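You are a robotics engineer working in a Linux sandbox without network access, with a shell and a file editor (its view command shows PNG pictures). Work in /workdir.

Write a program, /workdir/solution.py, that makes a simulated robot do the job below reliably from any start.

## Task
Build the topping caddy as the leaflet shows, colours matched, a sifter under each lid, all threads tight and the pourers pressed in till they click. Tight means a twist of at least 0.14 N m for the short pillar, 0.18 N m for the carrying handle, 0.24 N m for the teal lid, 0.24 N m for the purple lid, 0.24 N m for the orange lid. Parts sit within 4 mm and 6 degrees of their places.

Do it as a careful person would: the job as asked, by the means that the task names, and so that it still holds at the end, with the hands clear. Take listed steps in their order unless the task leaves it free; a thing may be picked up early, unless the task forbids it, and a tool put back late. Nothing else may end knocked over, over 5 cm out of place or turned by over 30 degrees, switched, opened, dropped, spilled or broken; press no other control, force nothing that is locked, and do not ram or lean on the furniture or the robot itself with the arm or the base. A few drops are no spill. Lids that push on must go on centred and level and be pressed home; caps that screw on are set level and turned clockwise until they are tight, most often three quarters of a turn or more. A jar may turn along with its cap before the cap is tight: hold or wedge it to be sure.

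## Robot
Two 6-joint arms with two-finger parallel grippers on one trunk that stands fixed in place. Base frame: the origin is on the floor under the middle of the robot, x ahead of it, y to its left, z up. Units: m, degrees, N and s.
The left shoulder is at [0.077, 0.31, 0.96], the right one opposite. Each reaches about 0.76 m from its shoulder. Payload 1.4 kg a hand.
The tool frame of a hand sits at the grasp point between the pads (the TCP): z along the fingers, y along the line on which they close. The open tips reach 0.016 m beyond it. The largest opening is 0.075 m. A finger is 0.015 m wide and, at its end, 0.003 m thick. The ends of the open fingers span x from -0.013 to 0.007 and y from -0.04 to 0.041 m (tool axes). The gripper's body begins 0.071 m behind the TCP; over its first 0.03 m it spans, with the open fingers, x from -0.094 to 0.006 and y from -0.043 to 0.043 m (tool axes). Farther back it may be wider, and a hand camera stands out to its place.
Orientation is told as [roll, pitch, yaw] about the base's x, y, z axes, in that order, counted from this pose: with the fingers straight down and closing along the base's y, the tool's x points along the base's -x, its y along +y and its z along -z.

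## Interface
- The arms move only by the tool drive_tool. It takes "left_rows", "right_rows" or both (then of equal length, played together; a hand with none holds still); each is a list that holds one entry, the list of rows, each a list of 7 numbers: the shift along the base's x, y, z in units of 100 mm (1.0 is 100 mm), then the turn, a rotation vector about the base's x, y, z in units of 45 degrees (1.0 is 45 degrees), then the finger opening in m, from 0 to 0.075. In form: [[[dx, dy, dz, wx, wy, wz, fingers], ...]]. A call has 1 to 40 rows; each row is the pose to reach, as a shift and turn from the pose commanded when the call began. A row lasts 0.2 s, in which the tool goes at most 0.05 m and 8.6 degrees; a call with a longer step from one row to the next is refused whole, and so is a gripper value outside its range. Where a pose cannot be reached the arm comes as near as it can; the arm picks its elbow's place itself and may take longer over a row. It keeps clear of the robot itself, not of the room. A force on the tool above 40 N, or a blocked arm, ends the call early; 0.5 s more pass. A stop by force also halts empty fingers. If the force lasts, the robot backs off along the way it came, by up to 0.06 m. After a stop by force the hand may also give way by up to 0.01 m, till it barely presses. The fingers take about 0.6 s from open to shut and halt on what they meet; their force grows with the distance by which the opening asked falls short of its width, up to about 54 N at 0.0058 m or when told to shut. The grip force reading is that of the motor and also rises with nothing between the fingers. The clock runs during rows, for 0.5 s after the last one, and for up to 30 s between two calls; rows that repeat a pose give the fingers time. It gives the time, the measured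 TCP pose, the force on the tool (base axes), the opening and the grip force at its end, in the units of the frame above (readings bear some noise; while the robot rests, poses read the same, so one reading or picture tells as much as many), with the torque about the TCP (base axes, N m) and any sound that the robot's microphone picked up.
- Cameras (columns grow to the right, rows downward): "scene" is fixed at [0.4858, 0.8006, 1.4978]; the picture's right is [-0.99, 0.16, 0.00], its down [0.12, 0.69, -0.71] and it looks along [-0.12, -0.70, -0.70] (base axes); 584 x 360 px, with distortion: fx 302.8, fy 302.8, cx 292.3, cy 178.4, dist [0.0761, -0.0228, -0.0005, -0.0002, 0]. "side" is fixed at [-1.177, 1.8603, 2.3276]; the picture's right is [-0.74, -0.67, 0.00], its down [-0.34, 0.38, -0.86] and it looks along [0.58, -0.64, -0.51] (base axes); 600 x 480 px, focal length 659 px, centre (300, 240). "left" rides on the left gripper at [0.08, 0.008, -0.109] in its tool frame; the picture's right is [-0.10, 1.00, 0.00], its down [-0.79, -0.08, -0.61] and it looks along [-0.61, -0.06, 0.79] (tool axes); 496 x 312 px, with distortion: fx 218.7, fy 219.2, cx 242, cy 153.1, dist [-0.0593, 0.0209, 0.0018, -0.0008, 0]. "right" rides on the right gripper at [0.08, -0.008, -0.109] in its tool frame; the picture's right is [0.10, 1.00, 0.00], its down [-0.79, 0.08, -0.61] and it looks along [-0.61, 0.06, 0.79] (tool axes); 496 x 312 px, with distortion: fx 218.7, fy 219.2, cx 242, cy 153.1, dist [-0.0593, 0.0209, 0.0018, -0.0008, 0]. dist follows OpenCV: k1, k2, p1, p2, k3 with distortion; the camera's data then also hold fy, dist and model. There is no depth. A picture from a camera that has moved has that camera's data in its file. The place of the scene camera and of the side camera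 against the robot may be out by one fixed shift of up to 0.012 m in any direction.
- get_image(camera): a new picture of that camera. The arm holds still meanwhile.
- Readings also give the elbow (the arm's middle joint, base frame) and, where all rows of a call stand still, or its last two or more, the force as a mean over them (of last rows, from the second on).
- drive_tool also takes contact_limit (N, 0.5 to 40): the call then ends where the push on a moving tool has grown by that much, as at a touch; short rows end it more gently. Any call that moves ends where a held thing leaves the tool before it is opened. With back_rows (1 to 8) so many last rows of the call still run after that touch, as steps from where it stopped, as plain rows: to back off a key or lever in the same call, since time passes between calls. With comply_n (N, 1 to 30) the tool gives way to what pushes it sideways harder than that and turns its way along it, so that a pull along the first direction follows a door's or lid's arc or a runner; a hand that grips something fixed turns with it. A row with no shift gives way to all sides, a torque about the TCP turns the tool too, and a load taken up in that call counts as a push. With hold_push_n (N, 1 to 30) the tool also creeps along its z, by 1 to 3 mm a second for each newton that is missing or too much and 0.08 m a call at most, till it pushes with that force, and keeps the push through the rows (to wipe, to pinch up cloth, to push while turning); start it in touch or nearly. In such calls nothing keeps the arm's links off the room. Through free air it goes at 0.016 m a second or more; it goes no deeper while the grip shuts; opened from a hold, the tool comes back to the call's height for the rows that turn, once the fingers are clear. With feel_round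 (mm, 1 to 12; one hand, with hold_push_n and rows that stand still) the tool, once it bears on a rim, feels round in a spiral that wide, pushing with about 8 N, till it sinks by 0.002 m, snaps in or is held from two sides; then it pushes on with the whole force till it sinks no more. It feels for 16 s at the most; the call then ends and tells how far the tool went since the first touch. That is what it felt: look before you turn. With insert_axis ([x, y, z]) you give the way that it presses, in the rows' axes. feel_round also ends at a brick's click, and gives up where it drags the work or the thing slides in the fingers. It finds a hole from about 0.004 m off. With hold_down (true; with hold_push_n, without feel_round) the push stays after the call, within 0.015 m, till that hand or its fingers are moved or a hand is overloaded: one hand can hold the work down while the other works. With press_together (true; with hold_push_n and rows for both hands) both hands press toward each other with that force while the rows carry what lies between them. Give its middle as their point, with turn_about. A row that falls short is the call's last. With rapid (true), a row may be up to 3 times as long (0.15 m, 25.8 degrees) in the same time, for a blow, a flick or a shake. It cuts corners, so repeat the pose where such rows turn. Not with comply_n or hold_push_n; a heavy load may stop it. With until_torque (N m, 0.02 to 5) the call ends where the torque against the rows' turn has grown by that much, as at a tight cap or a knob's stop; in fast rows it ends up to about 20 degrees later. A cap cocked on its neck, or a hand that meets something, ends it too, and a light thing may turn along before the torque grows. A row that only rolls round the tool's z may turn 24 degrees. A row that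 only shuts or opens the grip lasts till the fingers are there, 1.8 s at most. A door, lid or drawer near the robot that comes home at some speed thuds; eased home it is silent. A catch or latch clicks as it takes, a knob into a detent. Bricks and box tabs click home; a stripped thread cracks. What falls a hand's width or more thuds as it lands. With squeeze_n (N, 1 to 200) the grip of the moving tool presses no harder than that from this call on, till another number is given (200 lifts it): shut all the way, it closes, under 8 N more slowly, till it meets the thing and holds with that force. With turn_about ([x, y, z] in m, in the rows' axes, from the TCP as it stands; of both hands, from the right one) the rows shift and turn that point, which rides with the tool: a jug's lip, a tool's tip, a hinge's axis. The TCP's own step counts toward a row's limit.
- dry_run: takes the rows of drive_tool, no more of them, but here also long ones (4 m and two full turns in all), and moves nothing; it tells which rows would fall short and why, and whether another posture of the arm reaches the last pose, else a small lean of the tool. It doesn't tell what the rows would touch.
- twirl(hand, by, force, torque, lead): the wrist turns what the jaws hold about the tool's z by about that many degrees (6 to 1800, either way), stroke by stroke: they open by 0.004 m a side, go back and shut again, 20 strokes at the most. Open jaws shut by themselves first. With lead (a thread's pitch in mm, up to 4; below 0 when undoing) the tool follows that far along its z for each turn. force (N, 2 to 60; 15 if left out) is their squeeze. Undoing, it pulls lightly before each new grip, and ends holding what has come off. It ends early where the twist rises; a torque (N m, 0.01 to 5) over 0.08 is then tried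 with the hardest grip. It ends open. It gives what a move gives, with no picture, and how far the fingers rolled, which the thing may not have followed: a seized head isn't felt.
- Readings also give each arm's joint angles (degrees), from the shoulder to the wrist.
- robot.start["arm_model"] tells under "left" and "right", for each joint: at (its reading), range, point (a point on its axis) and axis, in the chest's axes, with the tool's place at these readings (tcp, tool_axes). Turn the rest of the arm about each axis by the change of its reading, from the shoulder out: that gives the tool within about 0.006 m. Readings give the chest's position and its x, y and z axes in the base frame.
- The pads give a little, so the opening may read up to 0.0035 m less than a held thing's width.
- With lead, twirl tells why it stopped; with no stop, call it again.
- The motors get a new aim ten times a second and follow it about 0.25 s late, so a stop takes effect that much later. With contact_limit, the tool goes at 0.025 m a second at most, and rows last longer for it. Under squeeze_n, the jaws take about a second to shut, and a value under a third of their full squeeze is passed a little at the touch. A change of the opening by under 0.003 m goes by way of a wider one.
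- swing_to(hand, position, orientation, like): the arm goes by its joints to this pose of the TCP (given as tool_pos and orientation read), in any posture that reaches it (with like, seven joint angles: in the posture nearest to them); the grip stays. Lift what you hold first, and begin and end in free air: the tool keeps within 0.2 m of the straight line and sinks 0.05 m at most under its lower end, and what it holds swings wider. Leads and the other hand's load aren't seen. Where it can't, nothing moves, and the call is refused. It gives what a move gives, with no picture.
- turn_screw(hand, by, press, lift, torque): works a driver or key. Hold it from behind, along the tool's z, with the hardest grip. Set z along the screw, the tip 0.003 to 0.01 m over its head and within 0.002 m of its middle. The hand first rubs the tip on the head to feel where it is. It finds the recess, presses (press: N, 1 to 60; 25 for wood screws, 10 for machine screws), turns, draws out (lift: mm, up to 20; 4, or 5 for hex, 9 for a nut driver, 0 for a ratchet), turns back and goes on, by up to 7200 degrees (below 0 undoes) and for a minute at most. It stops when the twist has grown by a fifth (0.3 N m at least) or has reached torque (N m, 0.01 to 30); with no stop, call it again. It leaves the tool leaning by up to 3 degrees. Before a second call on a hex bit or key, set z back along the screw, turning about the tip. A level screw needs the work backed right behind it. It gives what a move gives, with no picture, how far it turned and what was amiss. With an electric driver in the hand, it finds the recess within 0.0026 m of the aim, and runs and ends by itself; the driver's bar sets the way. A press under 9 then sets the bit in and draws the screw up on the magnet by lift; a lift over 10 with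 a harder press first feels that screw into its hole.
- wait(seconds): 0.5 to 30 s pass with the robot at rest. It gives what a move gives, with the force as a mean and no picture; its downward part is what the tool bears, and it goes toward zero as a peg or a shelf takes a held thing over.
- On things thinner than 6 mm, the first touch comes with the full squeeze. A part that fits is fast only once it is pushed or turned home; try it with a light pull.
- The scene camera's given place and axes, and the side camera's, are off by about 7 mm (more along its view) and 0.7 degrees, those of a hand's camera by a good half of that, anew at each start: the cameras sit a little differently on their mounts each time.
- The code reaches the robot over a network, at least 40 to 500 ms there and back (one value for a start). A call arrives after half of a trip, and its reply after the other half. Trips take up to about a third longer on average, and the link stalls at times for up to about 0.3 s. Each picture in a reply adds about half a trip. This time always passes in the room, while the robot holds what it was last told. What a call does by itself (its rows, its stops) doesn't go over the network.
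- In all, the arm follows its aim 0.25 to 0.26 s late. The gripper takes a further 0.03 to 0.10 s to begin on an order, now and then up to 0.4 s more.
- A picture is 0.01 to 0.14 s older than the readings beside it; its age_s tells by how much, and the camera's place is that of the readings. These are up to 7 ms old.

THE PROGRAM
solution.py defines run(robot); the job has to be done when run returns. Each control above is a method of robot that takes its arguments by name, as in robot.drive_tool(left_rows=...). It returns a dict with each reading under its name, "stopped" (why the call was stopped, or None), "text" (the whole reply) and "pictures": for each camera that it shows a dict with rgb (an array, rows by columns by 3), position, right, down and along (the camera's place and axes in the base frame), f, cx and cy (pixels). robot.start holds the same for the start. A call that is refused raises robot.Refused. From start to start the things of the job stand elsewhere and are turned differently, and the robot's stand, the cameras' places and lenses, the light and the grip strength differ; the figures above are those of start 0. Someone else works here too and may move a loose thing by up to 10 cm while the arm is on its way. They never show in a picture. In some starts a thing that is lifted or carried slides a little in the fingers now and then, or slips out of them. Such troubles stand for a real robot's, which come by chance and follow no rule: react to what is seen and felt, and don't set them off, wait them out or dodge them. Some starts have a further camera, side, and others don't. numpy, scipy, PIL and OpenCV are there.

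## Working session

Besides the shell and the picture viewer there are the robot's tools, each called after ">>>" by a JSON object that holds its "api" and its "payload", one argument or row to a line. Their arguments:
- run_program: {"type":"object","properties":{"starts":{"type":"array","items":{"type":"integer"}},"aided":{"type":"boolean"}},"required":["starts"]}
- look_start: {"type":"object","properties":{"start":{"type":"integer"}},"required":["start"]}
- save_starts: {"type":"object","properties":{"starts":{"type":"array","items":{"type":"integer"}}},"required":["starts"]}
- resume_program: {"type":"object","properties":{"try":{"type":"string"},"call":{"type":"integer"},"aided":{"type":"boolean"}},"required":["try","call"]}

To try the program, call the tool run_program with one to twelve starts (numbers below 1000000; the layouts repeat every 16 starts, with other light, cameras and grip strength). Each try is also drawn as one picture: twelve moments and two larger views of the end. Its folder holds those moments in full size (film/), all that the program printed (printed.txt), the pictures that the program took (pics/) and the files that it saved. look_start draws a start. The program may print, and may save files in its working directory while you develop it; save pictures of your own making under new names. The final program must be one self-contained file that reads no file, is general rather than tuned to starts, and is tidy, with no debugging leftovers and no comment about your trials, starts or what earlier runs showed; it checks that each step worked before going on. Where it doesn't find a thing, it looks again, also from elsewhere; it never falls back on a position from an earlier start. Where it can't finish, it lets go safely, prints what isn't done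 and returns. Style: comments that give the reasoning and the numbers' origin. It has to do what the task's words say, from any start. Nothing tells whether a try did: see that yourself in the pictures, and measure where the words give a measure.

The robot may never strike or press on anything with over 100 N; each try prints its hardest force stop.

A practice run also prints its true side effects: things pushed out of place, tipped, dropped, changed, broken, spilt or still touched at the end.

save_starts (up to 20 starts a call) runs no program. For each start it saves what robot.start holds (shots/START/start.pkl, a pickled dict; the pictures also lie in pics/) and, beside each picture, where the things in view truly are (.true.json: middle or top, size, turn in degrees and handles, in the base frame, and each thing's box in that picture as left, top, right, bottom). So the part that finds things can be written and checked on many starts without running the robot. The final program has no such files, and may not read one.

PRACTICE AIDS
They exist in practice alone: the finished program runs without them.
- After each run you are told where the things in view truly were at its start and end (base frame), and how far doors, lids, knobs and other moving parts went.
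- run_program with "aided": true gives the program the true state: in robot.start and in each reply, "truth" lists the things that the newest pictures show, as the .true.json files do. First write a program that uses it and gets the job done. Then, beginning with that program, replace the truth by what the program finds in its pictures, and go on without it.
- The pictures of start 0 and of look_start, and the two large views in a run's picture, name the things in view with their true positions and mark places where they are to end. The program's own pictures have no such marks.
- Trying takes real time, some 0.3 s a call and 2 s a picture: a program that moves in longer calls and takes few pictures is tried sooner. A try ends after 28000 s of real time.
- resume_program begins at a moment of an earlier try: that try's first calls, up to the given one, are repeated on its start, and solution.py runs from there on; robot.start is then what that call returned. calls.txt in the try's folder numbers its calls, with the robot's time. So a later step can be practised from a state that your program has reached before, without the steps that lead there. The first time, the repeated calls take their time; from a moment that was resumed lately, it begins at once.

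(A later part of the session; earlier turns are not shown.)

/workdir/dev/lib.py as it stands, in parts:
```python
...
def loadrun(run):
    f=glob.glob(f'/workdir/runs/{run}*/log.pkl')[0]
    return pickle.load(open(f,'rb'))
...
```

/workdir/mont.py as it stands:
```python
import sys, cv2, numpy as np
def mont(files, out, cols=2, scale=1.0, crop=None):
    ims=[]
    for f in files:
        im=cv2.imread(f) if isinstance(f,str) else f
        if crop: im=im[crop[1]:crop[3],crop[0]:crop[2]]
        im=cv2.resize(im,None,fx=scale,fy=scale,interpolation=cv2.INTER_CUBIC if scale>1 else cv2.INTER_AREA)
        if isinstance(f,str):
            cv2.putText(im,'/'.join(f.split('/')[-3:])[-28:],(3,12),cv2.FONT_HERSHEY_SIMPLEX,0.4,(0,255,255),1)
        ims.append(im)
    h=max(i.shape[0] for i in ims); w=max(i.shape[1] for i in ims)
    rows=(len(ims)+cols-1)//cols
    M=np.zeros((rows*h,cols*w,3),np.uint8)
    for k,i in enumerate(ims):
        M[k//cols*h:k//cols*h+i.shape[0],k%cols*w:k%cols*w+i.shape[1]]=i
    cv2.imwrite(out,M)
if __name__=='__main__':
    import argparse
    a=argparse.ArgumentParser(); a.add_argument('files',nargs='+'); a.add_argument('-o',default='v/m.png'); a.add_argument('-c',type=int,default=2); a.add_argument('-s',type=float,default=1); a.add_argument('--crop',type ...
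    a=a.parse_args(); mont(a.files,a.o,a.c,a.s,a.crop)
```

```bash
cd /workdir/runs; awk '/DONE handle/,/DONE purple shaker/' 036_start45/log.txt | grep -v "^##" | cut -c1-190 | head -150
```

```text
[230] DONE handle [0. 0. 0.] [445  17 879] -34.0 0 [445  17 801] -139.0 0 [445  17 757] -135.0 0 wall 762 cpu 18
[230] plan red cruet 0.65 right h 127 lean 60 head -54 -> 91
[232]    see r red cruet 57/71 s 2.1 [-0.1  2.3 -0.6 -0.1  0.1  0.6]
[239]    see r red cruet 60/64 s 1.5 [ 0.7 -2.3 -0.3 -0.9 -0.3  3.7]
    doubt 3.17 at 78
[241]    see l base 6/76 s 1.1 [ 1.9  1.  -0.1  0.  -0.1  0.3]
[241]    see l red cruet 59/63 s 0.6 [ 0.   0.2 -0.5  0.1 -0.1  1.1]
the caddy is not where it was; trying again
[242] TROUBLE the caddy is not where it was
[244]    see r red cruet 61/64 s 1.0 [-1.2  1.4  0.4  0.6  0.5  1.6]
[254]    see l base 26/166 s 0.9 [ 0.2  2.1  1.1 -0.  -0.   0.3]
[254]    see l handle 18/97 s 5.8 [-14.6 -12.9   0.7   0.5  -0.6   0.1]
[256]    see l base 47/179 s 2.0 [ -7.7 -11.4   0.1   0.    0.   -7.6]
[258]    see r base 21/98 s 2.5 [-10.5   7.5  -1.   -0.    0.1 -25. ]
[261]    see r red cruet 91/92 s 0.9 [ 1.9 -2.8  0.1 -0.1  0.1 -0.1]
[262] plan red cruet 0.94 right h 127 lean 45 head -32 -> 101
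[264]    see r red cruet 77/79 s 0.4 [-0.3  0.4  0.1  0.  -0.   0. ]
[270]    see r red cruet 67/75 s 1.2 [ 0.7 -2.   1.4 -0.5 -0.2  3.6]
    doubt 2.23 at 47
[272]    see l base 76/82 s 1.4 [-0.6  0.   0.1 -0.   0.1  2.5]
[272]    see l red cruet 69/69 s 6.0 [-3.   6.1  1.1  1.9  0.5 -0.6]
    doubt 1.18 at 106
[276]    lowered to 35.2 [-0.5 -2.9 42. ] err [ 0 -1 -1]t3 F [-1.4, -2.1, 1.6]
[277]    lowered to 35.2 [-0.6 -1.3 42.9] err [ 1 -4 -1]t3 F [3.1, 0.5, 1.2]
[278]    lowered to 35.2 [ 4.8  2.8 39.6] err [ 0 -3 0]t2 F [-2.3, -0.8, -1.8]
[280]    see r red cruet 67/79 s 1.0 [ 0.2 -0.7  0.8  0.7 -0.   0.4]
    doubt 1.36 at 107
[282]    see l red cruet 31/84 s 3.2 [ 3.9 -0.3 -0.6 -1.8 -0.2 -1.2]
[288]    lowered to 35.2 [-0.3 -2.2 42.7] err [ 0 -3 -1]t3 F [7.5, 0.6, 3.4]
[289]    lowered to 35.2 [ 0.   0.4 42.9] err [ 2 -5 -1]t2 F [-0.3, 0.2, 2.0]
[290]    lowered to 35.2 [-0.1 -1.  43.1] err [ 1 -4 0]t2 F [1.5, -1.0, 1.6]
[292]    see r red cruet 65/76 s 0.4 [ 0.1 -0.8  0.6 -0.2 -0.  -0. ]
    doubt 1.38 at 107
[294]    see l red cruet 81/85 s 6.4 [-2.8  6.2 -0.3  1.4  0.8  2.6]
[297]    lowered to 35.2 [-2.6 -1.8 43.6] err [ 0 -2 0]t3 F [4.4, -0.4, 4.8]
[298]    lowered to 35.2 [-0.5  1.  43.6] err [ 1 -4 0]t2 F [0.5, -1.0, 0.1]
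[299]    lowered to 35.2 [ 0.3  0.9 43.7] err [ 1 -4 0]t2 F [0.3, -0.7, 0.6]
[301]    see r red cruet 66/76 s 0.2 [ 0.  -0.1  0.2  0.1  0.  -0. ]
    doubt 1.37 at 107
[303]    see l red cruet 77/83 s 6.4 [-2.2  6.4 -0.7  1.4  0.6  1.8]
[308]    lowered to 35.2 [-0.4 -1.4 43.2] err [ 1 -3 0]t2 F [3.2, -0.4, 4.2]
[309]    lowered to 35.2 [ 0.3 -0.2 43.8] err [ 1 -4 0]t2 F [3.6, 1.0, 3.3]
[310]    lowered to 35.2 [ 2.   0.4 43.8] err [ 0 -3 0]t2 F [-5.0, -1.4, -2.4]
the red cruet does not go in; trying again
[311] TROUBLE the red cruet does not go in
[313]    see r red cruet 74/79 s 1.9 [ 3.3 -1.1 -0.2  0.1 -1.3  1.3]
[323]    see r base 150/160 s 0.6 [-0.6 -0.7 -0.2 -0.1  0.1  0.2]
[325]    see r red cruet 101/104 s 0.8 [ 3.  -0.1  0.1 -0.1 -0.   0. ]
[326] plan red cruet 0.62 right h 127 lean 75 head -62 -> 86
[328]    see r red cruet 65/68 s 1.3 [ 1.3  0.3 -0.3  0.1  0.1  0.2]
[334]    see r red cruet 52/60 s 0.7 [-0.1 -1.   0.3 -0.6  0.1  0.5]
    doubt 1.38 at 96
[336]    lowered to 35.2 [-4.2  0.4 42.7] err [ 0 -2 -1]t3 F [0.1, -1.3, 2.1]
[337]    lowered to 35.2 [-0.7 -0.3 42.9] err [-1 -2 -1]t3 F [-0.4, -0.7, 0.8]
[338]    lowered to 35.2 [ 5.8 -0.8 32.8] err [-1 0 0]t2 F [2.9, -0.3, -1.0]
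[339]    lowered to 23.5 [ 2.6 -0.9 16.9] err [0 0 0]t2 F [-2.0, -0.4, -0.3]
[340]    lowered to 11.7 [ 1.5 -0.9 10.8] err [-1 0 -1]t2 F [-1.3, -1.6, 0.6]
[341]    lowered to 0.0 [-3.3 -4.3 10. ] err [ 0 3 -1]t1 F [-4.0, -2.6, 3.1]
[342]    lowered to 0.0 [ 2.7 -0.7  1.1] err [-1 0 0]t1 F [-1.4, 0.4, -0.7]
[346]    see r red cruet 65/69 s 1.4 [-0.9 -1.2  1.1 -0.2  0.2 -0.1]
[346] DONE red cruet [ 0.5 -0.5  0.1] [480 -20 819] 15.0 0 [445  17 757] -135.0 0 [445  17 757] -135.0 0 wall 1210 cpu 38
[346] plan green cruet 0.97 right h 127 lean 45 head -14 -> 73
[348]    see r green cruet 72/73 s 0.7 [-0.2  0.6  0.5  0.  -0.1  0.1]
[354]    see r green cruet 74/77 s 0.7 [-0.3 -1.3  0.6 -0.6  0.2  0.3]
    doubt 1.42 at 91
[357]    lowered to 35.2 [-4.1  0.6 42.8] err [-1 -1 -1]t2 F [2.7, 0.3, 1.8]
[358]    lowered to 35.2 [ 7.4  0.6 35.8] err [-3 0 1]t0 F [5.7, 2.8, -0.2]
[359]    lowered to 23.5 [ 1.6  0.8 22.3] err [-2 0 1]t1 F [5.2, 0.4, -1.3]
[360]    lowered to 11.7 [ 1.8  0.5 11.8] err [-2 0 0]t1 F [1.2, 0.9, 0.7]
[361]    lowered to 0.0 [ 1.5 -0.5  1.5] err [-2 0 0]t1 F [-0.4, -1.0, 0.4]
[365]    see r green cruet 71/74 s 1.8 [-1.3  0.5  2.   0.   0.3  0.5]
[365] DONE green cruet [-0.1 -0.8  0.1] [538  33 820] -6.0 0 [445  17 757] -135.0 0 [445  17 757] -135.0 0 wall 1291 cpu 39
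[365] plan yellow cruet 0.98 right h 82 lean 45 head 21 -> 32
[367]    see r yellow cruet 106/114 s 0.9 [ 0.6 -0.2 -0.3  0.1 -0.2  0.2]
[376]    see r base 32/34 s 1.4 [-0.4  1.   0.9  0.1 -0.  -0.4]
[376]    see r yellow cruet 106/117 s 1.5 [-1.9 -0.7  0.6 -0.4  1.   1.9]
    doubt 0.85 at -143
[378]    lowered to 35.2 [-1.2 -0.9 40.6] err [ 1 0 -1]t1 F [-2.8, -1.8, 5.4]
[379]    lowered to 35.2 [ 4.1 -3.4 35. ] err [1 0 0]t0 F [-2.5, -1.9, -0.7]
[380]    lowered to 23.5 [ 1.3 -1.  20.9] err [ 1 0 -1]t1 F [-0.2, 0.4, -0.1]
[381]    lowered to 11.7 [ 0.1 -0.7 11.3] err [0 0 0]t1 F [0.1, 0.8, -1.0]
[382]    lowered to 0.0 [-1.   0.1  1.3] err [0 0 0]t1 F [0.1, 0.0, 0.3]
[386]    see r base 39/43 s 0.4 [ 0.2 -0.   0.1  0.   0.  -0.2]
[386]    see r yellow cruet 79/88 s 1.9 [-2.  -1.9  1.1 -0.4 -0.3 -0. ]
[386] DONE yellow cruet [ 1.2  0.1 -0.1] [425 -74 820] -74.0 1 [445  17 757] -135.0 0 [445  17 757] -135.0 0 wall 1378 cpu 42
[386] plan red pourer 0.94 right h 24 lean 45 head 11 -> 101
[388]    see r red pourer 49/49 s 1.3 [ 0.1 -0.4 -0.1  0.1 -0.5  0.1]
[394]    see r red pourer 61/66 s 1.0 [-0.4  1.2 -0.1  1.3  0.4  0.2]
    doubt 1.13 at 87
[396]    lowered to 9.0 [-0.7  0.1  6. ] err [0 0 1]t1 F [1.3, -0.5, 0.8]
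[397]     ['heard: snap']
[397]    press 3 1 [-0.   0.   4.5]
[398]    press 6 1 [-0.   0.   4.5]
[402]    see r red pourer 59/64 s 0.8 [ 0.8 -2.8  1.8  0.3  0.6  0. ]
[402] DONE red pourer [ 0. -0.  0.] [481 -21 903] -1.0 0 [481 -21 819] 14.0 0 [445  17 757] -135.0 0 wall 1426 cpu 45
[402] plan green pourer 1.00 right h 24 lean 38 head 5 -> 35
[404]    see r green pourer 64/64 s 1.0 [-0.5 -0.2  0.8 -0.1  0.4 -0. ]
[410]    see r green pourer 65/68 s 0.9 [ 1.6  1.3  0.1  0.2 -0.2  0. ]
    doubt 1.04 at 45
[413]    lowered to 9.0 [-0.7  0.3  6.3] err [0 0 0]t0 F [-5.7, -4.6, -1.2]
[414]     ['heard: snap']
[414]    press 3 1 [0.  0.  4.5]
[415]    press 6 1 [0.  0.  4.5]
[419]    see r green pourer 50/61 s 1.5 [-2.6 -1.6  2.9  0.1 -0.2  0.2]
[419] DONE green pourer [0.1 0.1 0.2] [538  34 903] -60.0 0 [538  34 819] -6.0 0 [445  17 757] -135.0 0 wall 1462 cpu 46
[419] plan yellow pourer 1.00 right h 24 lean 30 head 12 -> 32
[421]    see r yellow pourer 61/63 s 1.2 [-0.3 -0.2 -0.8 -0.2  0.6 -0.2]
[428]    see r base 31/36 s 2.3 [ 0.4  0.6 -0.5 -0.1  0.1 -0.8]
[428]    see r yellow pourer 63/65 s 1.0 [ 2.5  1.9 -1.4  0.6 -0.9 -0.1]
    doubt 1.06 at -144
[432]    lowered to 9.0 [ 0.2 -0.1  6.7] err [0 0 2]t1 F [-2.3, -1.4, -1.0]
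[433]     ['heard: snap']
[433]    press 3 1 [ 0.  -0.   4.5]
[434]    press 6 1 [ 0.  -0.   4.5]
[438]    see r base 44/45 s 1.3 [-0.7 -0.9  0.3  0.  -0.  -0.6]
[438]    see r yellow pourer 60/64 s 1.9 [-1.5 -0.7  2.7  0.1  0.4 -0. ]
[438] DONE yellow pourer [0.  0.2 0.2] [424 -74 903] -70.0 1 [424 -75 820] -74.0 1 [445  17 757] -135.0 0 wall 1498 cpu 48
[438] plan purple shaker 0.77 left h 68 lean 52 head -56 -> -35
[441]    see l purple shaker 89/94 s 1.2 [-0.3  0.  -0.3 -0.1  0.4  0.1]
[447]    see l base 19/29 s 1.4 [-0.6  1.5 -0.7  0.2  0.1  0. ]
[447]    see l purple shaker 86/106 s 1.9 [-0.6 -0.4  1.1 -0.6  0.5 -1.9]
    doubt 1.03 at 141
[450]    lowered to 35.2 [-0.7 -0.6 32.4] err [-1 1 -1]t0 F [-0.3, 0.3, 0.9]
[451]    lowered to 23.5 [-0.8 -1.1 20.6] err [0 0 0]t1 F [0.5, -0.6, -0.3]
[452]    lowered to 11.7 [-0.3  0.9  8.9] err [0 0 0]t1 F [0.8, -0.7, 0.0]
[453]    lowered to 0.0 [-0.5  1.3  0.9] err [0 0 0]t1 F [-1.0, 0.9, 1.6]
[457]    see l base 133/170 s 1.7 [-0.1  0.4 -0.2  0.1  0.2 -0.5]
[457]    see l purple shaker 49/65 s 2.4 [ 1.5 -0.8  0.6  0.7  0.1 -0. ]
[457] DONE purple shaker [-0.5  1.7  0.2] [411  54 796] -62.0 0 [445  17 757] -135.0 0 [445  17 757] -135.0 0 wall 1540 cpu 51
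```

```bash
cd /workdir/runs; awk '/DONE base/,/DONE handle/' 036_start45/log.txt | grep -v "^##" | cut -c1-170 | tail -42; echo; awk '/DONE sifter 3/,0' 036_start45/log.txt | grep -E "plan|DONE|TROUBLE|meeting|twist|heard" | cut -c1-170 | head -90
```

```text
[124] DONE base None [443  59 757] -109.0 0 None [443  59 757] -109.0 0 wall 356 cpu 13
[124] plan plate 0.88 left h 17 lean 38 head -61 -> -77
[126]    see l base 128/154 s 1.0 [-0.9 -1.  -0.9  0.1 -0.   0. ]
[126]    see l plate 329/366 s 1.0 [-0.2  0.4 -0.3 -0.   0.1  0. ]
[134]    see l base 84/86 s 1.0 [ 0.4  0.3  0.3 -0.   0.1  0. ]
[134]    see l plate 335/375 s 0.8 [ 0.   0.5  0.7  0.  -0.   0.1]
    doubt 0.55 at 96
[136]    lowered to 23.3 [ 0.  -0.5 22.4] err [1 0 1]t0 F [3.8, -2.0, -1.9]
[137]    lowered to 11.7 [ 0.1 -0.5  9.6] err [0 0 1]t0 F [0.3, 0.6, -1.5]
[138]    lowered to 0.0 [-0.3 -0.3  0.3] err [1 0 1]t0 F [0.5, -0.8, 0.5]
[142]    see l base 68/80 s 0.7 [-0.6  0.2  0.2  0.  -0.  -0.1]
[142]    see l plate 344/370 s 0.5 [-0.1  0.2 -0.1 -0.   0.   0.1]
[142] DONE plate [-0.1 -0.1 -0.1] [442  59 801] -108.0 0 [443  59 757] -109.0 0 [443  59 757] -109.0 0 wall 390 cpu 14
[142] plan handle 0.99 right h 117 lean 38 head -40 -> 81
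[145]    see r handle 104/111 s 0.8 [ 0.6 -0.2 -1.2 -0.1 -0.   0. ]
[154]    see r handle 105/123 s 1.7 [-0.1  0.5  0.9  1.5 -0.1  0.3]
    doubt 1.43 at 87
[156]    see l handle 95/99 s 2.0 [ 1.2 -1.7 -0.2 -1.2  0.  -0.5]
    doubt 0.59 at 177
[162]    lowered to 4.0 [-0.1  0.2  3.8] err [-1 0 0]t0 F [0.5, 0.5, 1.2]
[163]    stroke -8 0.04 [-1.1, -2.2, -0.1]  [443  59 883] -58.0 0 [442  59 801] -108.0 0
[168]    stroke -24 0.09 [-2.3, -5.6, 0.1]  [443  59 882] 167.0 0 [442  59 801] -108.0 0
[173]    stroke -24 0.02 [-1.8, -2.8, -0.4]  [443  59 882] 31.0 0 [442  59 801] -108.0 0
[178]    stroke -24 0.0 [-0.4, -1.3, 0.4]  [443  59 882] -104.0 0 [442  59 801] -108.0 0
[183]    stroke -24 0.02 [-0.5, -1.9, 0.1]  [443  59 881] 122.0 0 [442  59 801] -108.0 0
[188]    stroke -24 0.04 [-0.4, -2.6, 0.1]  [443  59 881] -14.0 0 [442  59 801] -108.0 0
[193]    stroke -24 0.02 [-0.9, -2.7, 0.9]  [443  59 881] -148.0 0 [442  59 801] -108.0 0
[198]    stroke -24 0.01 [-0.9, -2.3, 0.7]  [443  59 880] 77.0 0 [442  59 801] -108.0 0
[203]    stroke -24 0.02 [-0.4, -2.4, 0.2]  [443  59 880] -58.0 0 [442  59 801] -108.0 0
[208]    stroke -24 0.02 [-1.1, -2.3, 0.3]  [443  59 879] 168.0 0 [442  59 801] -108.0 0
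[213]    stroke -24 0.0 [-2.1, -3.6, 1.6]  [443  59 879] 33.0 0 [442  59 801] -108.0 0
[218]    stroke 91 -0.11 [-1.3, -1.7, -0.6] STOP [443  59 879] 14.0 0 [442  59 801] -112.0 0
     twist 0.15 85.4 [443  58 879] 8.0 0 [443  59 801] -112.0 0
     twist 0.24 78.6 [445  55 879] 1.0 0 [444  55 801] -114.0 0
     twist 0.32 71.4 [447  49 879] -6.0 0 [447  49 801] -118.0 0
     twist 0.3 65.8 [448  42 879] -12.0 0 [447  42 801] -122.0 0
     twist 0.26 60.4 [448  35 879] -17.0 0 [447  35 801] -127.0 0
     twist 0.31 53.4 [447  30 879] -24.0 0 [446  30 801] -130.0 0
     twist 0.35 48.2 [446  24 879] -29.0 0 [446  24 801] -134.0 0
     twist 0.36 43.1 [445  17 879] -34.0 0 [445  18 801] -139.0 0
[230]    see r handle 0/109 s 0.0 [ 0. -0. -0.  0.  0. -0.]
[230] DONE handle [0. 0. 0.] [445  17 879] -34.0 0 [445  17 801] -139.0 0 [445  17 757] -135.0 0 wall 762 cpu 18

[545] DONE sifter 3 [-0.  -0.1  0. ] [466 108 841] -32.0 0 [466 108 796] -51.0 0 [445  17 757] -135.0 0 wall 1757 cpu 63
[545] plan purple lid 0.12 right h 14 lean 0 head -7 -> 158
[630] DONE purple lid [0. 0. 0.] ? [410  53 796] 56.0 0 [446  17 757] -135.0 0 wall 2128 cpu 70
[630] plan purple shaker 0.98 left h 94 lean 45 head -43 -> -43
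[638]    meeting 1.00 [0.33 0.04 0.96] 90 220
     twist 0.21 -55.9 ? [ 338   38 1004] 45.0 1
     twist 0.42 -59.8 ? [ 341   38 1004] 44.0 1
     twist 0.58 -62.1 ? [ 343   38 1004] 43.0 1
[668] DONE purple shaker [0.6 0.8 0. ] [410  53 796] 62.0 0 [446  17 757] -135.0 0 [446  17 757] -135.0 0 wall 2252 cpu 74
[668] plan orange lid 0.00
[668] plan orange lid 0.00
[668] plan orange lid 0.02 left h 14 lean 22 head -15 -> -53
[668] plan orange lid 0.00
[668] plan orange lid 0.20 left h 14 lean 0 head -11 -> -98
[668] plan orange lid 0.00
[668] plan orange lid 0.27 right h 14 lean 0 head -12 -> 158
[668] plan orange lid 0.00
[668] plan orange lid 0.02 left h 14 lean 22 head -19 -> -53
[668] plan orange lid 0.00
[668] plan orange lid 0.17 left h 14 lean 0 head 63 -> -98
[668] plan orange lid 0.00
[668] plan orange lid 0.20 left h 14 lean 0 head -19 -> -98
[668] plan orange lid 0.00
[668] plan orange lid 0.09 left h 14 lean 15 head -11 -> -53
[668] plan orange lid 0.00
[668] plan orange lid 0.28 right h 14 lean 0 head 19 -> 158
[668] plan orange lid 0.00
[668] plan orange lid 0.20 left h 14 lean 0 head 6 -> -98
[668] plan orange lid 0.00
[668] plan orange lid 0.23 right h 14 lean 0 head 138 -> 158
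[668] plan orange lid 0.00
[668] plan orange lid 0.01 right h 14 lean 22 head 23 -> 31
[668] plan orange lid 0.00
[668] TROUBLE neither arm can take the orange lid to its place
[678] plan orange lid 0.88 right h 14 lean 38 head 62 -> 46
[723] DONE orange lid [0. 0. 0.] ? [352  -1 796] -46.0 0 [446  17 757] -135.0 0 wall 2533 cpu 93
[723] plan orange shaker 1.00 right h 94 lean 38 head 46 -> 46
[729]    meeting 1.00 [ 0.33 -0.08  0.93] -90 190
     twist 0.41 94.0 ? [322 -82 973] 8.0 0
     twist 0.61 91.8 ? [319 -82 974] 7.0 1
[760] DONE orange shaker [ 1.4 -1.4 -0.1] [353   1 796] -40.0 0 [446  17 757] -135.0 0 [446  17 757] -135.0 0 wall 2648 cpu 97
[760] plan teal lid 0.36 right h 14 lean 45 head -62 -> 8
[873] DONE teal lid [0. 0. 0.] ? [461  98 796] -148.0 0 [450   6 757] -130.0 0 wall 3088 cpu 102
[873] plan teal shaker 0.97 left h 94 lean 38 head -86 -> -85
[880]    meeting 1.00 [0.33 0.04 0.96] 90 220
     twist 0.41 -57.0 ? [ 340   39 1003] -112.0 0
     twist 0.84 -59.7 ? [ 344   39 1004] -113.0 0
[929] DONE teal shaker [-0.7 -0.9 -0.1] [462 100 796] -139.0 0 [450   6 757] -130.0 0 [450   6 757] -130.0 0 wall 3350 cpu 120
```

```bash
cd /workdir/runs; for d in 036*; do echo "== $d $(grep 'DONE base' $d/log.txt | cut -c1-100)"; awk '/DONE plate/,/DONE handle/' $d/log.txt | grep -E "twist|STOP" | cut -c1-110;  grep 'DONE handle' $d/log.txt | cut -c1-120; done
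```

```text
== 036_start41 [129] DONE base None [440 -15 757] -106.0 0 None [440 -15 757] -106.0 0 wall 433 cpu 13
[223]    stroke 89 -0.09 [-1.2, -0.8, -1.8] STOP [440 -15 879] -14.0 0 [440 -16 801] -106.0 0
     twist 0.24 85.0 [440 -15 879] -18.0 0 [440 -16 801] -106.0 0
     twist 0.32 80.5 [440 -14 879] -22.0 0 [440 -15 801] -107.0 0
     twist 0.3 78.0 [439 -13 879] -25.0 0 [439 -14 801] -107.0 0
     twist 0.34 76.0 [439 -12 879] -27.0 0 [438 -13 801] -108.0 0
     twist 0.34 73.7 [438 -11 879] -29.0 0 [438 -12 801] -109.0 0
     twist 0.34 71.6 [438 -10 879] -31.0 0 [437 -11 801] -109.0 0
[233] DONE handle [0.  0.1 0. ] [437 -11 879] -31.0 0 [438 -11 801] -109.0 0 [437 -11 757] -109.0 0 wall 847 cpu 18
== 036_start42 [136] DONE base None [432 -26 757] -102.0 0 None [432 -26 757] -102.0 0 wall 454 cpu 13
[254]    stroke 85 -0.05 [-2.6, -1.2, -1.3] STOP [432 -26 879] -40.0 0 [432 -25 801] -103.0 0
     twist 0.17 80.0 [432 -26 879] -45.0 0 [432 -25 801] -103.0 0
     twist 0.25 74.4 [431 -26 879] -51.0 0 [432 -25 801] -104.0 0
     twist 0.33 69.4 [431 -26 879] -55.0 0 [432 -25 801] -104.0 0
     twist 0.39 66.1 [431 -26 879] -58.0 0 [432 -26 801] -104.0 0
     twist 0.44 62.8 [431 -26 879] -61.0 0 [431 -26 801] -104.0 0
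[263] DONE handle [-0.   0.  -0.1] [431 -26 879] -61.0 0 [431 -26 801] -104.0 0 [431 -26 757] -104.0 0 wall 890 cpu 20
== 036_start43 [123] DONE base None [425 -27 757] -104.0 0 None [425 -27 757] -104.0 0 wall 388 cpu 14
[213]    stroke 74 -0.04 [-0.5, -0.5, -2.1] STOP [425 -27 879] -37.0 0 [424 -27 801] -104.0 0
     twist 0.17 69.5 [424 -27 879] -41.0 0 [424 -27 801] -104.0 0
     twist 0.31 64.5 [425 -27 879] -46.0 0 [424 -27 801] -104.0 0
     twist 0.33 61.4 [424 -27 879] -49.0 0 [424 -27 801] -104.0 0
     twist 0.42 58.3 [424 -27 879] -52.0 0 [423 -27 801] -104.0 0
[221] DONE handle [ 0.  0. -0.] [424 -27 879] -52.0 0 [423 -27 801] -104.0 0 [424 -27 757] -104.0 0 wall 773 cpu 18
== 036_start44 [152] DONE base None [434  41 757] -103.0 0 None [434  41 757] -103.0 0 wall 441 cpu 18
[273]    stroke 96 -0.06 [-1.8, -1.1, -0.5] STOP [378 -42 879] -47.0 0 [379 -42 801] -103.0 0
     twist 0.15 91.5 [377 -42 879] -51.0 0 [378 -42 801] -103.0 0
     twist 0.22 86.7 [376 -42 880] -56.0 1 [378 -42 802] -103.0 1
     twist 0.3 82.1 [373 -44 879] -60.0 1 [374 -44 801] -105.0 1
     twist 0.31 78.9 [369 -46 879] -63.0 0 [370 -46 801] -107.0 0
     twist 0.33 75.9 [368 -47 879] -64.0 1 [370 -46 801] -107.0 1
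     twist 0.4 73.1 [364 -48 879] -66.0 1 [367 -47 801] -108.0 1
     twist 0.34 69.6 [360 -49 879] -70.0 1 [362 -49 801] -111.0 1
[284] DONE handle [0. 0. 0.] [362 -49 879] -70.0 0 [363 -49 801] -111.0 0 [362 -49 757] -111.0 0 wall 885 cpu 27
== 036_start45 [124] DONE base None [443  59 757] -109.0 0 None [443  59 757] -109.0 0 wall 356 cpu 13
[218]    stroke 91 -0.11 [-1.3, -1.7, -0.6] STOP [443  59 879] 14.0 0 [442  59 801] -112.0 0
     twist 0.15 85.4 [443  58 879] 8.0 0 [443  59 801] -112.0 0
     twist 0.24 78.6 [445  55 879] 1.0 0 [444  55 801] -114.0 0
     twist 0.32 71.4 [447  49 879] -6.0 0 [447  49 801] -118.0 0
     twist 0.3 65.8 [448  42 879] -12.0 0 [447  42 801] -122.0 0
     twist 0.26 60.4 [448  35 879] -17.0 0 [447  35 801] -127.0 0
     twist 0.31 53.4 [447  30 879] -24.0 0 [446  30 801] -130.0 0
     twist 0.35 48.2 [446  24 879] -29.0 0 [446  24 801] -134.0 0
     twist 0.36 43.1 [445  17 879] -34.0 0 [445  18 801] -139.0 0
[230] DONE handle [0. 0. 0.] [445  17 879] -34.0 0 [445  17 801] -139.0 0 [445  17 757] -135.0 0 wall 762 cpu 18
== 036_start46 [126] DONE base None [431 -10 757] -102.0 0 None [431 -10 757] -102.0 0 wall 407 cpu 18
[217]    stroke 89 -0.12 [-2.5, -1.1, -1.5] STOP [431 -10 879] -19.0 0 [432 -10 801] -102.0 0
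     twist 0.21 84.2 [431 -10 879] -23.0 0 [431 -10 801] -102.0 0
     twist 0.29 79.2 [431 -10 879] -28.0 0 [431 -10 801] -103.0 0
     twist 0.37 75.8 [431 -10 879] -32.0 0 [431 -10 801] -103.0 0
     twist 0.42 72.4 [431 -10 879] -35.0 0 [431 -10 801] -103.0 0
[225] DONE handle [ 0. -0. -0.] [431 -10 879] -35.0 0 [431 -10 801] -103.0 0 [431 -10 757] -103.0 0 wall 805 cpu 22
== 036_start47 [135] DONE base None [420   7 757] -95.0 0 None [420   7 757] -95.0 0 wall 444 cpu 13
[222]    stroke -27 -0.09 [-0.4, -0.5, -0.5] STOP [418   8 879] -7.0 0 [419   8 801] -96.0 0
     twist 0.08 -31.9 [418   8 879] -13.0 0 [419   8 801] -96.0 0
[228]    stroke 95 -0.17 [-6.0, -4.7, -2.5] STOP [418   8 879] -25.0 0 [419   8 801] -94.0 0
     twist 0.23 90.4 [418   8 879] -29.0 0 [419   8 801] -96.0 0
     twist 0.38 85.3 [418   8 879] -34.0 0 [419   8 801] -96.0 0
     twist 0.37 81.6 [418   8 879] -38.0 0 [419   8 801] -96.0 0
     twist 0.5 78.3 [418   8 879] -41.0 0 [419   8 801] -96.0 0
[236] DONE handle [-0. -0. -0.] [418   8 879] -41.0 0 [419   8 801] -96.0 0 [418   8 757] -96.0 0 wall 841 cpu 18
== 036_start48 [125] DONE base None [425 -11 757] -104.0 0 None [425 -11 757] -104.0 0 wall 399 cpu 15
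[217]    stroke 87 -0.09 [-1.3, -1.3, 0.0] STOP [425 -11 879] -18.0 0 [426 -12 801] -104.0 0
     twist 0.16 82.9 [425 -11 879] -23.0 0 [426 -12 801] -104.0 0
     twist 0.32 77.7 [425 -11 879] -28.0 0 [426 -12 801] -104.0 0
     twist 0.34 74.3 [425 -11 879] -31.0 0 [426 -12 801] -104.0 0
     twist 0.41 70.7 [425 -11 879] -34.0 0 [426 -12 801] -104.0 0
     twist 0.45 67.4 [425 -11 879] -37.0 0 [426 -12 801] -104.0 0
[226] DONE handle [-0.  0. -0.] [425 -11 879] -37.0 0 [426 -12 801] -104.0 0 [425 -11 757] -104.0 0 wall 790 cpu 19
== 036_start49 [129] DONE base None [432 -16 757] -106.0 0 None [432 -16 757] -106.0 0 wall 449 cpu 14
[222]    stroke 82 -0.09 [-0.1, 0.0, -1.2] STOP [432 -15 879] -33.0 0 [432 -16 801] -106.0 0
     twist 0.14 76.8 [432 -16 879] -37.0 0 [432 -16 801] -107.0 0
     twist 0.22 71.6 [432 -15 879] -43.0 0 [432 -16 801] -107.0 0
     twist 0.51 66.5 [432 -15 879] -48.0 0 [432 -16 801] -107.0 0
[229] DONE handle [-0.  0. -0.] [432 -16 879] -48.0 0 [432 -16 801] -107.0 0 [432 -16 757] -106.0 0 wall 887 cpu 18
== 036_start50 [133] DONE base None [427  24 757] -103.0 0 None [427  24 757] -103.0 0 wall 416 cpu 17
[226]    stroke 87 -0.12 [-2.3, -1.3, -0.1] STOP [427  24 879] -17.0 0 [426  24 801] -103.0 0
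     twist 0.22 82.0 [425  24 880] -22.0 1 [426  24 802] -103.0 1
     twist 0.27 76.7 [425  22 881] -27.0 1 [426  22 803] -104.0 1
     twist 0.24 70.2 [422  18 879] -33.0 0 [422  18 801] -108.0 0
     twist 0.27 64.7 [419  14 879] -38.0 0 [419  14 801] -111.0 0
     twist 0.28 58.9 [417  12 879] -44.0 0 [417  12 801] -114.0 0
     twist 0.32 55.8 [415  10 879] -46.0 0 [414  10 801] -116.0 0
     twist 0.39 53.0 [413   8 879] -49.0 0 [412   8 801] -117.0 0
     twist 0.4 49.5 [412   5 879] -52.0 0 [412   5 801] -120.0 0
     twist 0.42 46.1 [411   2 879] -55.0 0 [410   2 801] -122.0 0
[239] DONE handle [0. 0. 0.] [411   2 879] -55.0 0 [410   2 801] -122.0 0 [411   2 757] -122.0 0 wall 783 cpu 21
== 036_start51 [131] DONE base None [428   6 757] -99.0 0 None [428   6 757] -99.0 0 wall 397 cpu 12
[232]    stroke 88 -0.11 [-0.7, -0.6, 0.6] STOP [428   7 879] -16.0 0 [429   6 801] -99.0 0
     twist 0.19 82.7 [428   6 879] -21.0 0 [429   6 801] -99.0 0
     twist 0.24 77.4 [428   6 879] -26.0 0 [429   6 801] -99.0 0
     twist 0.32 72.0 [428   6 879] -32.0 0 [428   6 801] -100.0 0
     twist 0.35 68.5 [427   6 879] -35.0 0 [428   6 801] -100.0 0
     twist 0.46 65.0 [427   6 879] -38.0 0 [428   6 801] -100.0 0
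[241] DONE handle [-0.  0. -0.] [428   6 879] -38.0 0 [428   6 801] -100.0 0 [428   6 757] -100.0 0 wall 814 cpu 17
== 036_start52 [119] DONE base None [427 -15 757] -106.0 0 None [427 -15 757] -106.0 0 wall 354 cpu 12
[219]    stroke 90 -0.05 [-0.7, 0.2, -2.1] STOP [427 -15 879] -33.0 0 [427 -15 801] -106.0 0
     twist 0.18 84.5 [427 -15 879] -39.0 0 [427 -15 801] -106.0 0
     twist 0.18 78.8 [427 -15 879] -44.0 0 [427 -15 801] -106.0 0
     twist 0.35 73.8 [427 -15 879] -49.0 0 [427 -15 801] -106.0 0
     twist 0.36 70.1 [427 -15 879] -52.0 0 [427 -15 801] -106.0 0
     twist 0.41 66.9 [427 -15 879] -55.0 0 [427 -15 801] -106.0 0
     twist 0.49 63.5 [426 -16 879] -57.0 0 [427 -16 801] -107.0 0
[229] DONE handle [-0. -0. -0.] [426 -16 879] -57.0 0 [427 -16 801] -106.0 0 [426 -16 757] -107.0 0 wall 764 cpu 18
```

```bash
cd /workdir/runs; awk '/plan teal lid/,/DONE teal lid/' 036_start45/log.txt | grep -v "^##" | cut -c1-150 | head -60; cd ../dev; cat > tt.py <<'E'
from lib import *
# tt.py RUN from to names...: true poses per call
st,log=loadrun(sys.argv[1]); prev=None
for i in range(int(sys.argv[2])-1,min(int(sys.argv[3]),len(log))):
    n,k,r=log[i]; s='left' if 'left_rows' in k or k.get('camera')=='left' else 'right'
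    T=[(t['name'].split()[0][:3]+t['name'].split()[1][:3],(np.array(t['centre'])*1e3).round().astype(int).tolist(),t['yaw'],t['tilt']) for t in r.get('truth') or [] if any(a in t['name'] for a in sys.argv[4:])]
    print(i+1,n[:5],s[0],len(k.get(s+'_rows',[[]])[0]),(np.array(r.get(s+'_tool_pos',[0]))*1e3).round(),r.get(s+'_orientation'),r.get(s+'_wrist_force'),r.get(s+'_grip_width'),T if T!=prev else '')
    prev=T
E
python3 tt.py 036_start45 760 790 "yellow cruet" "caddy base" | cut -c1-230
```

```text
[760] plan teal lid 0.36 right h 14 lean 45 head -62 -> 8
[762]    see r teal lid 83/84 s 1.0 [0.4 0.7 0.1 0.5 0.4 0.1]
[769]    see r teal lid 59/63 s 0.1 [ 0.2  0.1 -0.1  0.   0.   0. ]
    doubt 0.83 at -172
[772]    lowered to 12.8 [-0.4 -0.6  9.7] err ? F [-0.4, 0.3, 0.3]
[773]    lowered to 3.5 [0.4 0.  2.7] err ? F [-0.3, -1.0, 1.7]
[774]    stroke -14 0.02 [-4.0, -1.5, 8.6]  ? [467 109 796] -51.0 0
[779]    stroke 41 0.16 [3.2, 0.8, 8.6]  ? [463 110 799] -59.0 8
[784]    stroke 41 0.07 [-0.2, -0.9, 7.4]  ? [460 106 799] -54.0 9
[789]    stroke 40 0.01 [-0.2, 0.7, 6.6]  ? [459 106 798] -53.0 8
[794]    stroke 40 0.05 [-3.0, -3.0, 7.4]  ? [459 105 798] -52.0 7
[799]    stroke 40 0.0 [-2.3, -1.6, 7.5]  ? [461 104 797] -47.0 2
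[804]    stroke 40 0.02 [-3.1, -2.6, 6.3]  ? [460 103 797] -39.0 3
[809]    stroke 40 0.04 [-4.6, -5.5, 6.6]  ? [460 103 797] -27.0 3
[814]    stroke 40 0.06 [-2.3, -2.1, 5.7]  ? [459 103 798] -22.0 6
[819]    stroke 40 0.02 [-1.6, -0.6, 7.9]  ? [458 103 798] -26.0 6
[824]    stroke 40 0.04 [-2.4, -2.9, 7.6]  ? [458 103 797] -23.0 5
[829]    stroke 40 0.07 [-2.1, -2.2, 6.9]  ? [459 102 797] -16.0 4
[834]    stroke 40 0.03 [-1.9, -2.1, 7.6]  ? [459 103 798] -7.0 5
[839]    stroke 40 0.02 [-1.9, -3.5, 6.7]  ? [460 103 798] -4.0 6
[844]    stroke 40 0.09 [-1.4, -0.8, 5.9]  ? [460 102 798] -17.0 6
[849]    stroke 40 0.04 [-2.9, -2.0, 7.1]  ? [459 101 798] -44.0 7
[854]    stroke 40 0.08 [-1.4, -1.9, 7.8]  ? [460 102 798] -76.0 7
[859]    stroke 40 0.09 [-2.5, -2.9, 5.9]  ? [460 101 797] -102.0 2
[864]    stroke 40 0.11 [-0.8, -0.9, 8.3]  ? [460 101 797] -126.0 2
[869]    stroke 40 0.04 [2.8, 3.1, 7.9]  ? [458 102 798] -151.0 5
[873] DONE teal lid [0. 0. 0.] ? [461  98 796] -148.0 0 [450   6 757] -130.0 0 wall 3088 cpu 102
760 get_i r 0 [0.] None None None [('cadbas', [446, 17, 757], -135.0, 0), ('yelcru', [428, -61, 824], -76.0, 24)]
761 drive r 22 [ 428. -244.  798.] [3.5, -42.8, -66.3] [-1.0, 0.0, -0.3] 0.0658 
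762 get_i r 0 [0.] None None None 
763 drive r 3 [ 429. -251.  779.] [3.0, -42.8, -65.9] [-0.3, 0.4, 0.8] 0.0658 
764 drive r 5 [ 431. -260.  757.] [3.4, -42.8, -66.2] [-0.1, 0.8, 0.0] 0.0658 
765 drive r 2 [ 434. -258.  755.] [3.8, -42.7, -66.0] [-0.4, -0.5, 0.8] 0.0658 
766 drive r 1 [ 434. -259.  755.] [3.7, -42.7, -66.0] [-0.1, 0.2, -0.7] 0.0509 
767 drive r 5 [ 432. -259.  785.] [3.2, -42.6, -65.7] [0.6, -0.8, -1.2] 0.0509 
768 drive r 26 [457. 111. 891.] [7.1, -44.5, 2.3] [-2.1, -1.1, 0.4] 0.0509 
769 get_i r 0 [0.] None None None 
770 drive r 4 [460. 113. 878.] [6.9, -44.9, 1.9] [-0.3, -0.4, 0.5] 0.0509 
771 drive r 2 [459. 112. 878.] [6.6, -44.2, 2.3] [-0.4, -0.8, -0.2] 0.0509 
772 drive r 4 [458. 113. 866.] [6.6, -44.3, 2.4] [-0.4, 0.3, 0.3] 0.0509 
773 drive r 3 [457. 115. 859.] [6.7, -44.5, 2.7] [-0.3, -1.0, 1.7] 0.0509 
774 drive r 9 [458. 115. 854.] [5.6, -42.6, -19.4] [-4.0, -1.5, 8.6] 0.0509 
775 drive r 2 [458. 116. 856.] [5.2, -42.7, -18.9] [-2.6, -3.7, 1.3] 0.0509 
776 drive r 1 [458. 118. 855.] [5.6, -42.8, -19.1] [-0.5, 0.2, 0.5] 0.0661 
777 drive r 18 [446. 107. 855.] [5.1, -30.8, 69.6] [-12.0, -6.4, -1.1] 0.0664 [('cadbas', [446, 15, 758], -135.0, 1), ('yelcru', [431, -62, 826], -74.0, 24)]
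778 drive r 1 [446. 106. 855.] [5.3, -30.6, 69.4] [-6.0, -1.8, 0.3] 0.053 [('cadbas', [447, 14, 758], -134.0, 1), ('yelcru', [433, -64, 826], -72.0, 23)]
779 drive r 10 [451. 119. 853.] [7.7, -30.7, 36.4] [3.2, 0.8, 8.6] 0.0527 [('cadbas', [447, 14, 757], -134.0, 0), ('yelcru', [432, -64, 824], -72.0, 23)]
780 drive r 2 [454. 117. 858.] [7.1, -30.6, 38.7] [-3.1, -2.6, -0.4] 0.0525 
781 drive r 1 [458. 120. 860.] [7.0, -32.1, 38.8] [-2.2, -2.1, 0.2] 0.0655 [('cadbas', [447, 14, 757], -134.0, 0), ('yelcru', [432, -64, 824], -73.0, 23)]
782 drive r 8 [447. 118. 864.] [4.1, -33.4, 72.5] [-6.4, -1.2, 0.3] 0.0657 [('cadbas', [447, 12, 757], -133.0, 0), ('yelcru', [434, -67, 824], -71.0, 23)]
783 drive r 1 [448. 116. 865.] [4.2, -33.3, 72.3] [-4.8, 0.9, 2.1] 0.0516 [('cadbas', [448, 10, 757], -132.0, 0), ('yelcru', [437, -69, 825], -70.0, 22)]
784 drive r 10 [458. 124. 862.] [6.7, -34.2, 36.5] [-0.2, -0.9, 7.4] 0.0511 
785 drive r 2 [461. 123. 864.] [6.5, -34.8, 38.6] [-2.8, -1.5, 0.5] 0.0511 
786 drive r 1 [469. 121. 865.] [4.9, -35.7, 39.2] [-2.1, -0.9, 0.6] 0.0662 
787 drive r 8 [448. 117. 862.] [2.8, -34.5, 73.6] [-7.0, 0.2, -0.6] 0.0662 
788 drive r 1 [449. 116. 862.] [2.2, -34.1, 73.9] [-6.0, 1.3, 0.6] 0.0502 [('cadbas', [448, 10, 757], -132.0, 0), ('yelcru', [437, -70, 825], -70.0, 22)]
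789 drive r 10 [461. 123. 860.] [4.1, -34.8, 36.8] [-0.2, 0.7, 6.6] 0.0502 
790 drive r 2 [464. 122. 862.] [3.9, -35.3, 38.4] [-5.4, -1.4, 0.7] 0.0502 
```

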